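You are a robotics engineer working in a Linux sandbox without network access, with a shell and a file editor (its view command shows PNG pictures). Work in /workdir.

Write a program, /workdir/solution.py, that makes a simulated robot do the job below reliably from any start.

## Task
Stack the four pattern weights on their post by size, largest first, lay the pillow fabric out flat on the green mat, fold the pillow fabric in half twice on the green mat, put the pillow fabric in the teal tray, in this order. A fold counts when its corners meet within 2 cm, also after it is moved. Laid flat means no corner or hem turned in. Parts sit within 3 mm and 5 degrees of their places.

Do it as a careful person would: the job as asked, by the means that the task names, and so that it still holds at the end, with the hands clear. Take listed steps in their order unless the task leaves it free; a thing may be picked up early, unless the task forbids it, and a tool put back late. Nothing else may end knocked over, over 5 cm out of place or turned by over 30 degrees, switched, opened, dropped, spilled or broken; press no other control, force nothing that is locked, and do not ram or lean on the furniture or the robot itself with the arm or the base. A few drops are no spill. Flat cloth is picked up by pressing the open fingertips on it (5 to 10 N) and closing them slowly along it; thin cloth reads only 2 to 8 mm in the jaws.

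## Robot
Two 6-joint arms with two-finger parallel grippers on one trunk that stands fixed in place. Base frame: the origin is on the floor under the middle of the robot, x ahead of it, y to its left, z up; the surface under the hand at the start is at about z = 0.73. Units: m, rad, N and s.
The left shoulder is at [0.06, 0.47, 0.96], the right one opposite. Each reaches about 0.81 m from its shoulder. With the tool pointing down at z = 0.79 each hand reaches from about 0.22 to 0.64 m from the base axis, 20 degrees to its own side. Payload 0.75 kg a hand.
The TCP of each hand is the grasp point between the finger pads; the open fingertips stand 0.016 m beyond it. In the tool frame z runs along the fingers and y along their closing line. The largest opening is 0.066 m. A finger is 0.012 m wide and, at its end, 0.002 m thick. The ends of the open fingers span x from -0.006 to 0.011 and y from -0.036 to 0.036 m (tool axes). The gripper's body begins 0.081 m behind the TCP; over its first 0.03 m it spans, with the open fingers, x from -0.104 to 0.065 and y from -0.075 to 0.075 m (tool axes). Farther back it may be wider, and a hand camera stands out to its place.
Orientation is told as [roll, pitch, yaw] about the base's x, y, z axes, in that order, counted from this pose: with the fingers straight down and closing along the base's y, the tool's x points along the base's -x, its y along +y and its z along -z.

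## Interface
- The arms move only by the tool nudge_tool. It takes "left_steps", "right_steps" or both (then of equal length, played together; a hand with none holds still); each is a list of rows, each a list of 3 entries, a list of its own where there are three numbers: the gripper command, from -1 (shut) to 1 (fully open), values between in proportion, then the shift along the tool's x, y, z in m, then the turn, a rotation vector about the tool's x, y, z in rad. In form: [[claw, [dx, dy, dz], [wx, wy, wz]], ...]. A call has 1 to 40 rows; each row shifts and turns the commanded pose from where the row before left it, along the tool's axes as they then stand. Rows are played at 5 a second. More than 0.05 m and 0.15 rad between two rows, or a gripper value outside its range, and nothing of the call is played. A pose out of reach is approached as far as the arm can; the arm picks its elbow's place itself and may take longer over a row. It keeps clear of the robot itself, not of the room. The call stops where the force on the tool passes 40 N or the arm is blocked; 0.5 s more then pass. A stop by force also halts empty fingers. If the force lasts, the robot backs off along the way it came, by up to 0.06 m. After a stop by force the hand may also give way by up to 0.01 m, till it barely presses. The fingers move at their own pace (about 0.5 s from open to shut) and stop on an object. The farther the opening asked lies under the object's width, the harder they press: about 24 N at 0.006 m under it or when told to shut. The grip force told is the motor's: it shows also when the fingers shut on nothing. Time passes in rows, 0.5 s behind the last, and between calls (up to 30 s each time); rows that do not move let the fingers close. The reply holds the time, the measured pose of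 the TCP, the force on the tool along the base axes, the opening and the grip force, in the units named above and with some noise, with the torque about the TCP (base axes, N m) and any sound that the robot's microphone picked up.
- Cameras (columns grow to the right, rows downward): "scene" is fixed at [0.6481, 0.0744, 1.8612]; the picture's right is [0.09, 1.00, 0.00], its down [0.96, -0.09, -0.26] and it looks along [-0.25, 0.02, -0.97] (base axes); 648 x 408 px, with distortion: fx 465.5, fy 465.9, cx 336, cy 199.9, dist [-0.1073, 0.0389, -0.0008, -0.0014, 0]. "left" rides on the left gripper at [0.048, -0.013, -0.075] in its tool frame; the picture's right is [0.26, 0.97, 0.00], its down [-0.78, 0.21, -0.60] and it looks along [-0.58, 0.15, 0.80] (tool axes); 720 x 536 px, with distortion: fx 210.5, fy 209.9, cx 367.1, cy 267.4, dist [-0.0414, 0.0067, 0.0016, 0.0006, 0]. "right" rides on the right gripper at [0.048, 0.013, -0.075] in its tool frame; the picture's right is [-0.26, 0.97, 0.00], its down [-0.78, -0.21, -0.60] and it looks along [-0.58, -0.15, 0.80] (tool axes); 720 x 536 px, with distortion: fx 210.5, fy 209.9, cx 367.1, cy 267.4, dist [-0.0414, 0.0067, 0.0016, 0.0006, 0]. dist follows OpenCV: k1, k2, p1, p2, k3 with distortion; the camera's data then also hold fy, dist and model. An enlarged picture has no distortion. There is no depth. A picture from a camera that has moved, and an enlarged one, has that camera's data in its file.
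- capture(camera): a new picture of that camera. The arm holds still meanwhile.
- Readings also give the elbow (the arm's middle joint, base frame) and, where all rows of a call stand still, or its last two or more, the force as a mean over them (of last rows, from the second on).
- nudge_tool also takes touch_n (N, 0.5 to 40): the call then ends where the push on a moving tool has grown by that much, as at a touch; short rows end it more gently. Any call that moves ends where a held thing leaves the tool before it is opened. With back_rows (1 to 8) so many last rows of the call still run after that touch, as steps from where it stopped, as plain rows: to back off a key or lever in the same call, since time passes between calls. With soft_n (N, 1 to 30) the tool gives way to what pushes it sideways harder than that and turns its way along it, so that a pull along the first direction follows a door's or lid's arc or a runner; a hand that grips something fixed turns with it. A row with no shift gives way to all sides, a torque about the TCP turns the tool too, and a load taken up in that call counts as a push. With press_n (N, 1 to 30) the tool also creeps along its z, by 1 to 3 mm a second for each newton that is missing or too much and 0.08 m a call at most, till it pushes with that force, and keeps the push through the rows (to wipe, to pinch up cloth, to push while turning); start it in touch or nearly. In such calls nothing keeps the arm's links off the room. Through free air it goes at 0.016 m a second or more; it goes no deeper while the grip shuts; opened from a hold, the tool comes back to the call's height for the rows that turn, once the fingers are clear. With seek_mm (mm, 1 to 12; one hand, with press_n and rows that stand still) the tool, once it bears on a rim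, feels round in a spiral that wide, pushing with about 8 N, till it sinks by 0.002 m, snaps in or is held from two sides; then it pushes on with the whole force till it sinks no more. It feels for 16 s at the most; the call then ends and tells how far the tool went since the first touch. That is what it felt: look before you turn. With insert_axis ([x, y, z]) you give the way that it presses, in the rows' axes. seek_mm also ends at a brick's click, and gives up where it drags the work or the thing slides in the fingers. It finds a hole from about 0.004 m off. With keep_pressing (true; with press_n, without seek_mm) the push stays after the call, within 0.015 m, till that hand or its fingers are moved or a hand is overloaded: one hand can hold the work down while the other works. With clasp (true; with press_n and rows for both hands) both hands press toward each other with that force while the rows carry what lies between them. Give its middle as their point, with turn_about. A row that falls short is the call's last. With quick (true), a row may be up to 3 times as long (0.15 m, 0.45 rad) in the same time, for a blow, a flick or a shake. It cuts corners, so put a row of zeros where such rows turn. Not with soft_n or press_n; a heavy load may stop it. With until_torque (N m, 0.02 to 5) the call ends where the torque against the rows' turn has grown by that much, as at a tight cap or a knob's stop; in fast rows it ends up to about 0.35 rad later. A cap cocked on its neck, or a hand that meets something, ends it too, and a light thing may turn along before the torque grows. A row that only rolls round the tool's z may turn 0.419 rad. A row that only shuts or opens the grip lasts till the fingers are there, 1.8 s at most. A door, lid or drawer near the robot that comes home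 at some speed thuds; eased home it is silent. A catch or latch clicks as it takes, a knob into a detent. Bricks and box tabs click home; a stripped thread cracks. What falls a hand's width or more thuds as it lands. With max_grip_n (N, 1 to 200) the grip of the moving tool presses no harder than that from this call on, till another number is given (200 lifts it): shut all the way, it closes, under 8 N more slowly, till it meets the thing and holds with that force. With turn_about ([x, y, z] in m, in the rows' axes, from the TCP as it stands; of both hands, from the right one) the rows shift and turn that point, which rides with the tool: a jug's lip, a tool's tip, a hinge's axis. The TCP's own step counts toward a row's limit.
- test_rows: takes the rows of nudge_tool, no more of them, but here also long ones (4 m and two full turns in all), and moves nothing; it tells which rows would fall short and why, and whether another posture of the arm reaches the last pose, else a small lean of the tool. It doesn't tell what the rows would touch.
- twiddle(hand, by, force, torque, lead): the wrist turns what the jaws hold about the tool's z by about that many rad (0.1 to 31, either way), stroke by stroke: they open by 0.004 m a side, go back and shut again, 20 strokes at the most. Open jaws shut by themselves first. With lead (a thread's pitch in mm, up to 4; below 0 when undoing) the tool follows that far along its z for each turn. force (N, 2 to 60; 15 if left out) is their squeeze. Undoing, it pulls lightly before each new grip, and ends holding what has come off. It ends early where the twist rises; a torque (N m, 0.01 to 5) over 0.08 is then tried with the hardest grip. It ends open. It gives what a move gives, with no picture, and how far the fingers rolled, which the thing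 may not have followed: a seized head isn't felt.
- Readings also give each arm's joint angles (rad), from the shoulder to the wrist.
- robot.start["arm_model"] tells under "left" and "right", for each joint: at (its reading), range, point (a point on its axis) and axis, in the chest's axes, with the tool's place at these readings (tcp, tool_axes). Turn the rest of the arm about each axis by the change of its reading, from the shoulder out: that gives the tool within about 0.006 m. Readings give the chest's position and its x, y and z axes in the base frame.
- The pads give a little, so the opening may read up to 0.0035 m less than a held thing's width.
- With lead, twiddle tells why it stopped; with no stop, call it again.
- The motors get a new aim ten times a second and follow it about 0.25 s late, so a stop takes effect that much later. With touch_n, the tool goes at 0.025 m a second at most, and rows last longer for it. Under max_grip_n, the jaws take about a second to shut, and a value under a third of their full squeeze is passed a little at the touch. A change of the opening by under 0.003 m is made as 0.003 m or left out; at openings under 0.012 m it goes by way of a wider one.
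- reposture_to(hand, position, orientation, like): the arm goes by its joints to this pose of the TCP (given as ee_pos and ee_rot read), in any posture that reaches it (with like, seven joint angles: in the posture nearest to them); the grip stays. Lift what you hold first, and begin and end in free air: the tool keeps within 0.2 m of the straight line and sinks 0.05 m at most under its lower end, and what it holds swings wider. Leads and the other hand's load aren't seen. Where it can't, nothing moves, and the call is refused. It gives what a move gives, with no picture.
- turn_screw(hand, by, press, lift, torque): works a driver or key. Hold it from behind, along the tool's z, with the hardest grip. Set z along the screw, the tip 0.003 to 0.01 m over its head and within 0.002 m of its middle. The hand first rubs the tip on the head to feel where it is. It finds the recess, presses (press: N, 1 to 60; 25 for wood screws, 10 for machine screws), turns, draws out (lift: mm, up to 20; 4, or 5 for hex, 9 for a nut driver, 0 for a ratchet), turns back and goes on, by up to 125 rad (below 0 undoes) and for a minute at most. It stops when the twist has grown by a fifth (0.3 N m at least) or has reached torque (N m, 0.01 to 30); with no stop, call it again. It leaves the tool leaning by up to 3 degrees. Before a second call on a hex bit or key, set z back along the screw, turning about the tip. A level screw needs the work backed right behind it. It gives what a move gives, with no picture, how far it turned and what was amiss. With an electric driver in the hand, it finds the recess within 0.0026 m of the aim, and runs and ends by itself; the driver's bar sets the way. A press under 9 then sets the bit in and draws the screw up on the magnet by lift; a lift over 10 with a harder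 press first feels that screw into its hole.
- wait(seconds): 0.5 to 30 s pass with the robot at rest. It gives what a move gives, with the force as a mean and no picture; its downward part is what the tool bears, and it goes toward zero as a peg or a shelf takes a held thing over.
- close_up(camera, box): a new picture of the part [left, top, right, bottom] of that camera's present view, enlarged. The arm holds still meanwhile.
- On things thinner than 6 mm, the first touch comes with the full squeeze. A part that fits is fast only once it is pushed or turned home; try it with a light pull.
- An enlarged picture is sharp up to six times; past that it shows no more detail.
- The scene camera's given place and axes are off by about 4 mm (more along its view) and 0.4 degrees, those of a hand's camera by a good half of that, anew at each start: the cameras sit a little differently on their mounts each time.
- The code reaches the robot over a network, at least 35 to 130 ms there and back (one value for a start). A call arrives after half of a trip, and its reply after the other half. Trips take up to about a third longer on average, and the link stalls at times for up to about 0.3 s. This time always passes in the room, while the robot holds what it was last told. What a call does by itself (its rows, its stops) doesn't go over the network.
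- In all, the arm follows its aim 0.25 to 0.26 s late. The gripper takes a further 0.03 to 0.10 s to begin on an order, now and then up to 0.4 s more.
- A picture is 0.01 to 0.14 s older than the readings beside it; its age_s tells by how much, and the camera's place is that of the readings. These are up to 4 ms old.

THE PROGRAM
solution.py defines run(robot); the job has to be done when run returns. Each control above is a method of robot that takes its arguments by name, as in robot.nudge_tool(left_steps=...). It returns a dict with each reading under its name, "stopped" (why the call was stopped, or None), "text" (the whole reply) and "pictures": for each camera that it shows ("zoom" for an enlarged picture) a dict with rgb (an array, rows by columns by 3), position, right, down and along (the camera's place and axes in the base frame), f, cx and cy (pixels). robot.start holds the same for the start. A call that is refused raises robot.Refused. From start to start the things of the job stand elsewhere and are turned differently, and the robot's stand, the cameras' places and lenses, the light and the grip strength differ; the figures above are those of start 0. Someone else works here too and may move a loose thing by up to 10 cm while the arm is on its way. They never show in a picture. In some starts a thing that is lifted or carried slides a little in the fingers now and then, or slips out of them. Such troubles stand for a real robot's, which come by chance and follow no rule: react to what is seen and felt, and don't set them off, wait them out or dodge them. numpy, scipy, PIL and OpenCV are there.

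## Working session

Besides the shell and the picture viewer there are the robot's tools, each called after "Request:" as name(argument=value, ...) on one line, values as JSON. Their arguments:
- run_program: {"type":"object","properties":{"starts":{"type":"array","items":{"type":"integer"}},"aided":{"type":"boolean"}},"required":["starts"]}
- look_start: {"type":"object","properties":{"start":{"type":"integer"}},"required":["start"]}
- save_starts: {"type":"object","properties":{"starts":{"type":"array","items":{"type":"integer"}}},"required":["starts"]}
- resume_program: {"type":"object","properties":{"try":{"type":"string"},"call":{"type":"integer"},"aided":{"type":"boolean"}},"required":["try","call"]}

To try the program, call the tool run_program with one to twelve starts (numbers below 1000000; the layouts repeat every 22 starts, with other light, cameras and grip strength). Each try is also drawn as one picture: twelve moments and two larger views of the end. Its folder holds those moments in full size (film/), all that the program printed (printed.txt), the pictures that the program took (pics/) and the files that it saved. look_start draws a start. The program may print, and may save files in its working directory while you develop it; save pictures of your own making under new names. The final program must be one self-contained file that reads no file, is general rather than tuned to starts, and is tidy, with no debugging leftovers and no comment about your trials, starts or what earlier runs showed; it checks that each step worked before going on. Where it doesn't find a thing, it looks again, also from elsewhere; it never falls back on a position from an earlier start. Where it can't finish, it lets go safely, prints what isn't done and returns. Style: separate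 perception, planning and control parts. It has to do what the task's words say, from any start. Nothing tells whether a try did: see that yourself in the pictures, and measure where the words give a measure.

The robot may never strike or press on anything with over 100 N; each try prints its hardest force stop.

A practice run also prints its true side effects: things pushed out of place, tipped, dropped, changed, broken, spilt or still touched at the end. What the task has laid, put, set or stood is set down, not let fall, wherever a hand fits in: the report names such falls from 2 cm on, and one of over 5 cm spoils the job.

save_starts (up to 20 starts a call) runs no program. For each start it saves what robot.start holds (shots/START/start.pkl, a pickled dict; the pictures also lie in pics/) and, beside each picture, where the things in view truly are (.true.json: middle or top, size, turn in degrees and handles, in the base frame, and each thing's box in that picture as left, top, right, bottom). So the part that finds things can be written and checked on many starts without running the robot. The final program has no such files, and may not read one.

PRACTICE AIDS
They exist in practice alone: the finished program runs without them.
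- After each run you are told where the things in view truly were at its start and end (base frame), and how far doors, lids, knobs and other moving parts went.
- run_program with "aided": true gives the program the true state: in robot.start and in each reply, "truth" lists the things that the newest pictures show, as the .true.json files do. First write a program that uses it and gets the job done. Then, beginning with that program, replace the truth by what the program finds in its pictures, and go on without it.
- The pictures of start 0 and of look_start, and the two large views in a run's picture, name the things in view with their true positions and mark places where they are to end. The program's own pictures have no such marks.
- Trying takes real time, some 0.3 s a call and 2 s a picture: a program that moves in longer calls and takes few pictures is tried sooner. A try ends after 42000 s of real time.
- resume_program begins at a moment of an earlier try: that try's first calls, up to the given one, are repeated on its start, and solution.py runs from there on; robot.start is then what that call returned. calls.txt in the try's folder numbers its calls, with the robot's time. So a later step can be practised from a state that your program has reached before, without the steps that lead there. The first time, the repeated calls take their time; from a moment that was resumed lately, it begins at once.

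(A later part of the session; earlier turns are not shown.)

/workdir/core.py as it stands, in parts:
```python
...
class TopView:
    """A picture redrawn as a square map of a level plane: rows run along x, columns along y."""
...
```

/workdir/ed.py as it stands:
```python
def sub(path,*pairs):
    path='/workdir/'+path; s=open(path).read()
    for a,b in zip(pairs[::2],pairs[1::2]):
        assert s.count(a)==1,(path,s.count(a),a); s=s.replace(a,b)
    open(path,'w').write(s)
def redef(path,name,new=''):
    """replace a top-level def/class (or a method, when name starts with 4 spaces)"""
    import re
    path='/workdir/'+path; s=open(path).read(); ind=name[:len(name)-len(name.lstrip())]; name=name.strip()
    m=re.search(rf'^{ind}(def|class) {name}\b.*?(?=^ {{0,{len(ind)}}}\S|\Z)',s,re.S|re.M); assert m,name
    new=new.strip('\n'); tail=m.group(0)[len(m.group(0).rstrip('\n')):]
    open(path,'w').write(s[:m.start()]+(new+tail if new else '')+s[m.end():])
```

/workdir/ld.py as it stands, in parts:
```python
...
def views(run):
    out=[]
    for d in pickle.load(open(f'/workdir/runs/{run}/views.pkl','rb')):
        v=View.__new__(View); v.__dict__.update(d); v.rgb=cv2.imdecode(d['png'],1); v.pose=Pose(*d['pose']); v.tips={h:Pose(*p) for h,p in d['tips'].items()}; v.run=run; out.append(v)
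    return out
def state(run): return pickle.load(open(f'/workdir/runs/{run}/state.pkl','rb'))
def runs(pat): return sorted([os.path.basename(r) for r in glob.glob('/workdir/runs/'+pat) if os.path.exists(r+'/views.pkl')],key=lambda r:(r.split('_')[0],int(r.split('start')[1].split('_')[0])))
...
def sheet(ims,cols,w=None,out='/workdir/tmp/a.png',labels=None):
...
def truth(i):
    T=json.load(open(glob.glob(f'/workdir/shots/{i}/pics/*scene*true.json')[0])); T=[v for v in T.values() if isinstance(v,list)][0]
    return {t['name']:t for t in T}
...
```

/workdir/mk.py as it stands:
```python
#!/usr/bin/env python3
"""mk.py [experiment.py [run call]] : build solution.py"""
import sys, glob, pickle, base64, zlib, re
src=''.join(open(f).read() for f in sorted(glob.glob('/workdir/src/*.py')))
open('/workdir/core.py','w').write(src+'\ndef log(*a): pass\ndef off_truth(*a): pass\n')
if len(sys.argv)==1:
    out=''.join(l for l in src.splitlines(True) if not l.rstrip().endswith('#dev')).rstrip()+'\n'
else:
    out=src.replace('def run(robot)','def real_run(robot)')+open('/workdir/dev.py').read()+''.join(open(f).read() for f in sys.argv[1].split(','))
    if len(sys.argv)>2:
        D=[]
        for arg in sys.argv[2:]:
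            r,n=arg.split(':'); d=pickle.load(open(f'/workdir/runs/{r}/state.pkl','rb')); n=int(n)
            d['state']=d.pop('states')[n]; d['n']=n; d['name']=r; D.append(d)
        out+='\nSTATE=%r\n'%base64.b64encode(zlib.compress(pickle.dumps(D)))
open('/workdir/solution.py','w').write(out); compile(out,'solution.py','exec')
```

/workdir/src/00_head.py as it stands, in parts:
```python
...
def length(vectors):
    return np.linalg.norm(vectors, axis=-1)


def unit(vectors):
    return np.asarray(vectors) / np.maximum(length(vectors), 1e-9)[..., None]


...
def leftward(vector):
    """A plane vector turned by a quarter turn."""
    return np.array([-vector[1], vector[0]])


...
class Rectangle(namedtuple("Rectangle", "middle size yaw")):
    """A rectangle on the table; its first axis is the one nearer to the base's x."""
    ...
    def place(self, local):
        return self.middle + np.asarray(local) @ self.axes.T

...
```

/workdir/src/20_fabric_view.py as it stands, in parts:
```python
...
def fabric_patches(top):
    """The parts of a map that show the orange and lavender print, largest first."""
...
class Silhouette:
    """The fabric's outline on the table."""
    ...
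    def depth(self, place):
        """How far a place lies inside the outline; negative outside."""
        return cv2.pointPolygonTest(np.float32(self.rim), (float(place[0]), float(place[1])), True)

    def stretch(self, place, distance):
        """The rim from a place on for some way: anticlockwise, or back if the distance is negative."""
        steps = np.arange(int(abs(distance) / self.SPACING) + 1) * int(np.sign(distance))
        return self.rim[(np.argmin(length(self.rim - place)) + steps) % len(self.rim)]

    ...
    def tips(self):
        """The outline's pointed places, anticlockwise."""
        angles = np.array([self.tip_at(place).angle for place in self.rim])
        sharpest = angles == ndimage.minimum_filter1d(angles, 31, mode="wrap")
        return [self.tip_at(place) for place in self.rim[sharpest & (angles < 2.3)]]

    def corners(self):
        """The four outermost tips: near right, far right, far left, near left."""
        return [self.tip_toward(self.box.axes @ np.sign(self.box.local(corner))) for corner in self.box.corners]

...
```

```bash
cd /workdir; cp -r src tmp/src_023; python3 - <<'E'
from ed import *
redef('src/20_fabric_view.py','    bulge','''
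    def nearest(self, place):
        return self.rim[np.argmin(length(self.rim - place[:2]))]

    def bluntness(self, corner):
        """How far the rim stays short of the point in which the two hems beside a corner would meet."""
        lines = [cv2.fitLine(np.float32(self.stretch(corner, way)[17:]), cv2.DIST_L2, 0, 1e-4, 1e-4).ravel()
                 for way in (0.085, -0.085)]
        normals = np.array([leftward(line[:2]) for line in lines])
        meeting = np.linalg.lstsq(normals, [normal @ line[2:] for normal, line in zip(normals, lines)], rcond=None)[0]
        return -self.depth(meeting)

    def dent(self, first, second):
        """How far the rim falls back behind the straight line between two places on it."""
        return max(-self.depth(place) for place in np.linspace(first, second, 30))
''')
E
./mk.py; cat > tmp/flat.py <<'E'
import sys; sys.path.insert(0,'/workdir')
from ld import *
ims=[];lab=[];rows=[]
for pat in sys.argv[1:]:
  for r in runs(pat):
    K=state(r)['keep']; mat=Rectangle(*K['mat'])
    for v in views(r):
        f=v.truth.get('pillow fabric')
        if v.kind!='scene_view' or not f or f['lies_open']<0.9 or np.abs(v.distortion).max()>0 or min(p.point[2] for p in v.tips.values())<0.9: continue
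        top=TopView(v,mat.middle,0.36,0.001,0.002); S=Silhouette(top,fabric_patches(top)[0]); c=np.array([t.place for t in S.corners()])
        C=np.array(f['own_corners'])+np.r_[mat.middle-v.truth['green mat']['top'][:2],0]
        print(r,v.n,f['lies_open'],round(S.area,4),'sides',(1000*length(np.roll(c,-1,0)-c)).round(),'dent',[round(1000*S.dent(a,b)) for a,b in zip(c,np.roll(c,-1,0))])
        for p in c:
            k=np.argmin(length(C[:,:2]-p)); t=TopView(v,p,0.05,0.0005,0.002); im=t.rgb.copy()
            q=tuple(int(x) for x in ((C[k,:2]-t.origin)/t.step)[::-1]); cv2.circle(im,q,3,(0,0,255),-1)
            a,b=(unit(S.stretch(p,w)[-1]-p) for w in (0.016,-0.016))
            rows.append((np.degrees(np.arccos(a@b)),im,f'b{1000*S.bluntness(p):.0f} a{np.degrees(np.arccos(a@b)):.0f} e{1000*length(C[k,:2]-p):.0f} z{1000*(C[k,2]-.73):.0f}'))
rows.sort(key=lambda x:x[0])
sheet([x[1] for x in rows],13,148,labels=[x[2] for x in rows])
E
python3 tmp/flat.py '017*' '018*' '016*' '015*'
```

```text
017_start6 129 0.94 0.129 sides [299. 415. 292. 410.] dent [4, 5, 1, 0]
017_start7 92 0.95 0.1306 sides [292. 373. 294. 433.] dent [9, 0, 0, 0]
017_start7 118 0.94 0.1279 sides [298. 418. 285. 400.] dent [6, 0, 0, 8]
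018_start7 99 0.98 0.1344 sides [289. 411. 301. 441.] dent [6, 2, 0, 0]
018_start7 150 0.96 0.1325 sides [295. 419. 284. 420.] dent [8, 0, 0, 0]
018_start7 186 0.94 0.1283 sides [292. 362. 306. 434.] dent [1, 9, 0, 0]
018_start7 224 0.95 0.13 sides [290. 394. 304. 411.] dent [3, 2, 0, 0]
018_start8 131 0.97 0.1319 sides [299. 430. 297. 415.] dent [6, 0, 1, 4]
018_start8 160 0.98 0.1328 sides [305. 417. 303. 428.] dent [7, 9, 7, 2]
018_start8 190 0.98 0.1346 sides [306. 434. 304. 424.] dent [6, 4, 3, 0]
018_start16 97 0.96 0.1313 sides [283. 393. 303. 432.] dent [1, 2, 0, 0]
018_start16 129 0.97 0.1331 sides [300. 422. 300. 422.] dent [3, 6, 0, 0]
018_start16 175 0.97 0.1322 sides [273. 412. 296. 431.] dent [2, 0, 11, 0]
018_start16 206 0.99 0.1348 sides [303. 422. 301. 422.] dent [5, 4, 0, 0]
016_start2 143 0.96 0.1296 sides [300. 433. 299. 422.] dent [7, 0, 6, 10]
016_start3 184 0.94 0.1293 sides [246. 385. 284. 425.] dent [0, 0, 0, 1]
016_start4 111 0.91 0.1248 sides [266. 386. 303. 417.] dent [0, 5, 4, 0]
016_start5 111 0.98 0.1336 sides [305. 421. 290. 432.] dent [4, 5, 6, 0]
016_start5 150 0.98 0.1339 sides [304. 431. 300. 413.] dent [2, 2, 2, 2]
016_start5 191 0.97 0.1322 sides [306. 413. 284. 432.] dent [3, 7, 7, 0]
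016_start7 108 0.91 0.124 sides [261. 410. 269. 430.] dent [0, 12, 0, 0]
016_start7 190 0.91 0.1242 sides [281. 344. 308. 432.] dent [11, 0, 0, 0]
016_start16 218 0.94 0.128 sides [307. 419. 261. 420.] dent [4, 9, 0, 0]
016_start18 111 0.9 0.1212 sides [291. 409. 278. 429.] dent [14, 18, 0, 6]
016_start18 153 0.94 0.1284 sides [301. 430. 299. 363.] dent [0, 2, 0, 10]
015_start10 100 0.98 0.1331 sides [296. 434. 295. 401.] dent [5, 0, 0, 5]
015_start10 126 0.98 0.1338 sides [287. 425. 264. 419.] dent [14, 0, 0, 0]
015_start10 152 0.96 0.1302 sides [275. 430. 304. 360.] dent [10, 0, 0, 0]
```

View /workdir/tmp/a.png

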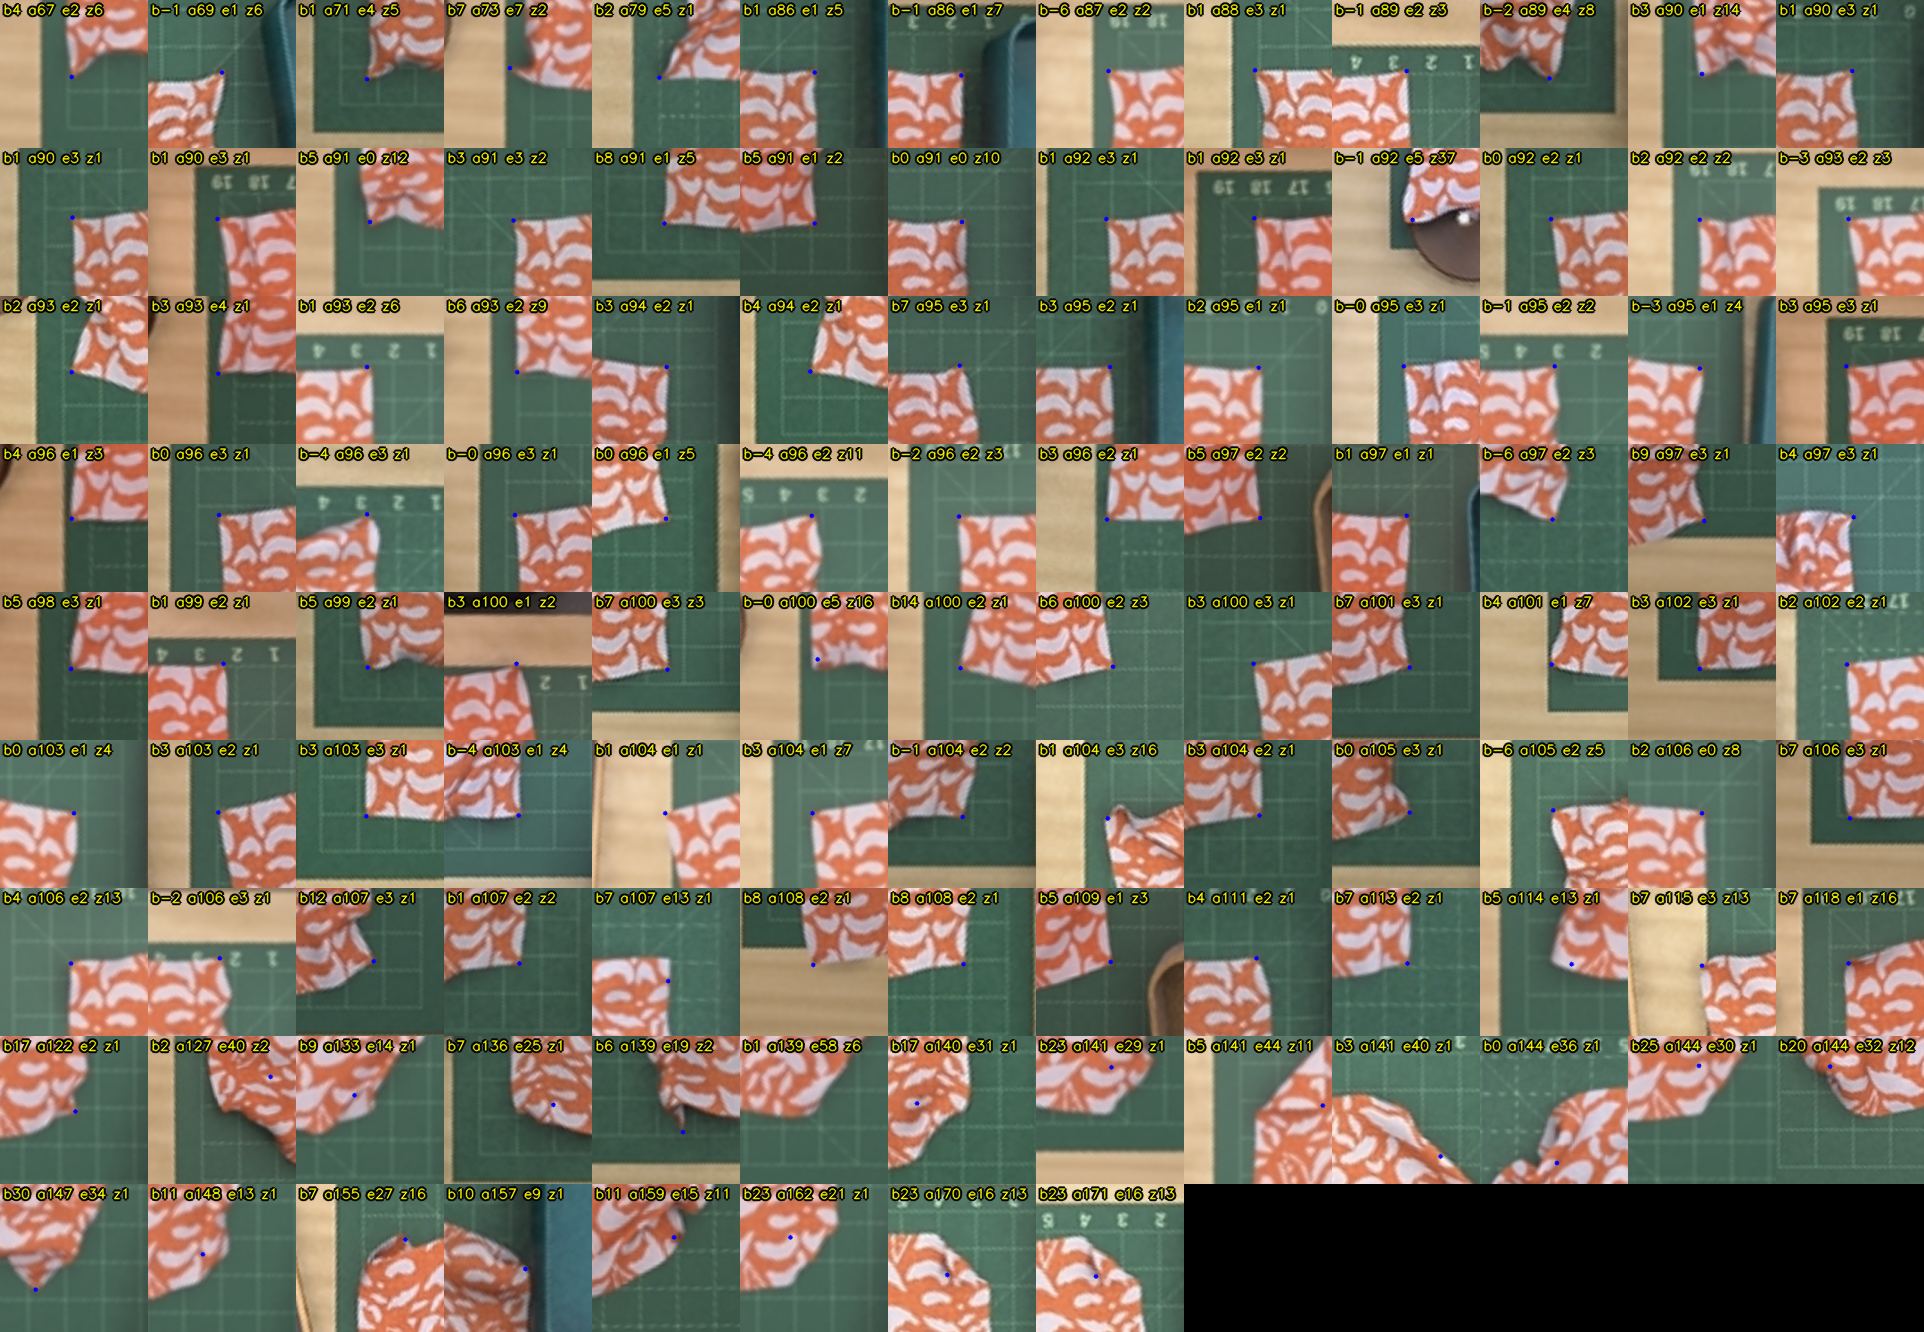

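```bash
cd /workdir; cat src/20_fabric_view.py | sed -n 55,100p; grep -h -B3 "NOTE o" runs/018_start{7,8,16}/log.txt | grep -E "err" | awk '{print}' | cut -c1-130 | head -30
```

```text
        angles = np.array([self.tip_at(place).angle for place in self.rim])
        sharpest = angles == ndimage.minimum_filter1d(angles, 31, mode="wrap")
        return [self.tip_at(place) for place in self.rim[sharpest & (angles < 2.3)]]

    def corners(self):
        """The four outermost tips: near right, far right, far left, near left."""
        return [self.tip_toward(self.box.axes @ np.sign(self.box.local(corner))) for corner in self.box.corners]

    def nearest(self, place):
        return self.rim[np.argmin(length(self.rim - place[:2]))]

    def bluntness(self, corner):
        """How far the rim stays short of the point in which the two hems beside a corner would meet."""
        lines = [cv2.fitLine(np.float32(self.stretch(corner, way)[17:]), cv2.DIST_L2, 0, 1e-4, 1e-4).ravel()
                 for way in (0.085, -0.085)]
        normals = np.array([leftward(line[:2]) for line in lines])
        meeting = np.linalg.lstsq(normals, [normal @ line[2:] for normal, line in zip(normals, lines)], rcond=None)[0]
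        return -self.depth(meeting)

    def dent(self, first, second):
        """How far the rim falls back behind the straight line between two places on it."""
        return max(-self.depth(place) for place in np.linspace(first, second, 30))


def tip_near(view, tip):
    """A tip of the fabric as a closer picture shows it; None if it is gone."""
    top = TopView(view, tip.place, 0.13, 0.001, 0.002)
    patches = fabric_patches(top)
    if not patches:
        return None
    seen = Silhouette(top, patches[0])
    near = seen.rim[length(seen.rim - tip.place) < 0.022]
    return tip._replace(place=near[np.argmin(near @ tip.inward)]) if len(near) else None


def fabric_middle(view):
    """Roughly where the fabric lies, anywhere on the table."""
    top = TopView(view, (0.5, 0.0), 0.75, 0.002, 0.02)
    patches = [patch for patch in fabric_patches(top) if top.area(patch) > 0.004]
    return top.places[patches[0]].mean(0) if patches else None


[51 60s 137r]    right [0.4714 0.0432 0.7349] err [2.  3.4 4. ] [ 0.2 -0.2  0.1] F [-5.8, -7.5, 9.1] o 0.05 q [ 0.97  1.13  0.8  -
[60 69s 165r]    right [0.4838 0.0283 0.7346] err [3.6 0.3 4. ] [-0.1  0.1 -0. ] F [-6.2, -7.9, 7.3] o 0.0557 q [ 0.93  1.16  0.73
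[69 82s 205r]    right [0.5071 0.0247 0.7352] err [5.9 0.4 4.4] [-0.1 -0.3  0. ] F [-7.4, -7.5, 9.5] o 0.0541 q [ 0.74  1.18  0.71
[86 104s 269r]    left [0.5229 0.0667 0.7328] err [0.1 1.  3.1] [ 0.2 -0.2  0. ] F [-7.3, 4.7, 6.0] o 0.0488 q [ 0.67  1.12  0.74 
[87 105s 271r]    left [0.5234 0.0662 0.7329] err [0.6 0.4 4.4] [-0.  -0.3  0. ] F [-6.0, 4.6, 7.2] o 0.049 q [ 0.67  1.12  0.74  
[103 130s 323r]    right [ 0.3286 -0.2436  0.731 ] err [-0.2  1.7  2. ] [ 0.2 -0.2 -0.1] F [-3.7, -3.1, 13.9] o 0.0456 q [ 0.66  0
[113 142s 342r]    right [ 0.3463 -0.2562  0.731 ] err [1.9 1.7 2. ] [0.1 0.  0. ] F [-3.0, -0.7, 14.0] o 0.054 q [ 0.6   0.49  2.
[121 152s 368r]    left [0.2944 0.1221 0.7315] err [-0.3 -3.8  2.5] [ 0.  -0.3  0.5] F [0.2, 0.1, 1.7] o 0.0469 q [0.96 0.61 1.79 
[122 153s 369r]    left [0.2949 0.1212 0.7311] err [ 0.1 -4.7  5. ] [-0.2 -0.4  0.5] F [-1.8, 2.4, 7.6] o 0.0469 q [0.96 0.61 1.79
[132 167s 410r]    left [0.293  0.1177 0.7313] err [ 1.2 -2.6  2.3] [-0.4 -0.1  0.2] F [0.8, 0.1, 11.1] o 0.0555 q [ 0.98  0.61  1
[155 211s 514r]    right [ 0.5691 -0.2259  0.7318] err [ 1.6 -1.4  2.8] [-0.  -0.  -0.1] F [-6.1, -2.8, 10.9] o 0.0473 q [ 0.43  1
[164 223s 547r]    left [0.544  0.1231 0.7338] err [-0.5 -4.7  7.5] [-0.5 -0.2  0. ] F [-1.2, 0.2, 0.8] o 0.0473 q [0.61 1.13 0.71
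[165 224s 549r]    left [0.545  0.1223 0.7319] err [ 0.5 -5.5  8.9] [-0.7 -0.5 -0. ] F [-3.2, 2.0, 1.3] o 0.0473 q [0.61 1.14 0.71
[166 224s 552r]    left [0.5449 0.1223 0.7316] err [ 0.4 -5.5 11.7] [-0.7 -0.5 -0. ] F [-7.3, 6.0, 4.1] o 0.0471 q [0.61 1.14 0.71
[190 261s 635r]    right [ 0.3246 -0.2065  0.7314] err [-0.1 -0.   2.4] [-0.  -0.  -0.2] F [-2.8, -2.7, 10.0] o 0.0473 q [ 0.75  0
[199 272s 664r]    left [0.3574 0.1579 0.7335] err [-2.5 -0.1  7.4] [ 0.1  0.3 -0.1] F [-2.6, 3.2, 1.7] o 0.0471 q [0.79 0.64 1.73
[200 272s 666r]    left [0.3596 0.156  0.7313] err [-0.3 -2.1  8.1] [-0.2 -0.1 -0.1] F [-2.8, 2.8, 3.2] o 0.0469 q [0.79 0.64 1.73
[201 273s 668r]    left [0.3604 0.1547 0.7313] err [ 0.5 -3.4 10.4] [-0.4 -0.3 -0.2] F [-3.5, 4.0, 6.6] o 0.0469 q [0.79 0.64 1.72
[51 62s 155r]    right [0.5006 0.0389 0.7352] err [4.6 2.  4.6] [ 0.6 -0.5  0. ] F [-3.3, -4.2, 8.1] o 0.0499 q [ 0.9   1.17  0.7 
[61 73s 188r]    right [0.5186 0.0303 0.7354] err [2.2 0.6 4.5] [ 0.4 -0.  -0.2] F [-6.0, -7.1, 6.3] o 0.0564 q [ 0.88  1.15  0.76
[77 94s 259r]    left [0.4866 0.0614 0.7319] err [4.1 1.4 2.7] [ 0.2  0.2 -0.1] F [-6.4, 5.7, 6.0] o 0.0501 q [ 0.77  1.14  0.71 -
[78 95s 262r]    left [0.4879 0.0599 0.7319] err [ 5.5 -0.1  3.8] [-0.2 -0.4  0. ] F [1.4, -1.5, 9.4] o 0.0501 q [ 0.77  1.14  0.7
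[87 105s 288r]    left [0.5096 0.0486 0.7326] err [ 4.6 -0.1  2.9] [-0.5 -0.1  0.3] F [0.0, -1.0, 3.2] o 0.0557 q [ 0.74  1.15  0.
[88 106s 290r]    left [0.5099 0.0483 0.7325] err [ 4.8 -0.4  5.1] [-0.6 -0.2  0.3] F [-3.0, 3.2, 6.0] o 0.0557 q [ 0.74  1.15  0.
[89 106s 292r]    left [0.5099 0.0482 0.7325] err [ 4.8 -0.5  6.4] [-0.6 -0.2  0.3] F [-5.5, 5.4, 6.7] o 0.0557 q [ 0.74  1.15  0.
[105 132s 358r]    right [ 0.3742 -0.2296  0.7314] err [0.8 1.2 2.4] [ 0.1  0.  -0.1] F [-2.2, -1.3, 10.8] o 0.0467 q [0.65 0.55 1
[113 145s 388r]    left [0.3931 0.1119 0.7313] err [3.5 0.5 2.3] [-0.1 -0.5  0.7] F [-3.9, 5.3, 15.2] o 0.0469 q [ 0.83  0.78  1.4
[135 174s 456r]    right [ 0.6042 -0.2236  0.732 ] err [ 0.7 -0.7  2.8] [ 0.  -0.2 -0.1] F [-6.4, -3.0, 10.4] o 0.0467 q [ 0.43  1
[143 184s 486r]    left [0.5736 0.1361 0.7324] err [7.8 0.8 2.7] [-0.6 -0.8  0.6] F [0.0, 0.9, 6.3] o 0.0467 q [ 0.62  1.12  0.77 
[164 212s 550r]    right [ 0.3181 -0.2076  0.7315] err [ 0.5 -0.8  2.5] [-0.1 -0.  -0.2] F [-3.1, -2.8, 13.4] o 0.0467 q [0.79 0.5
```

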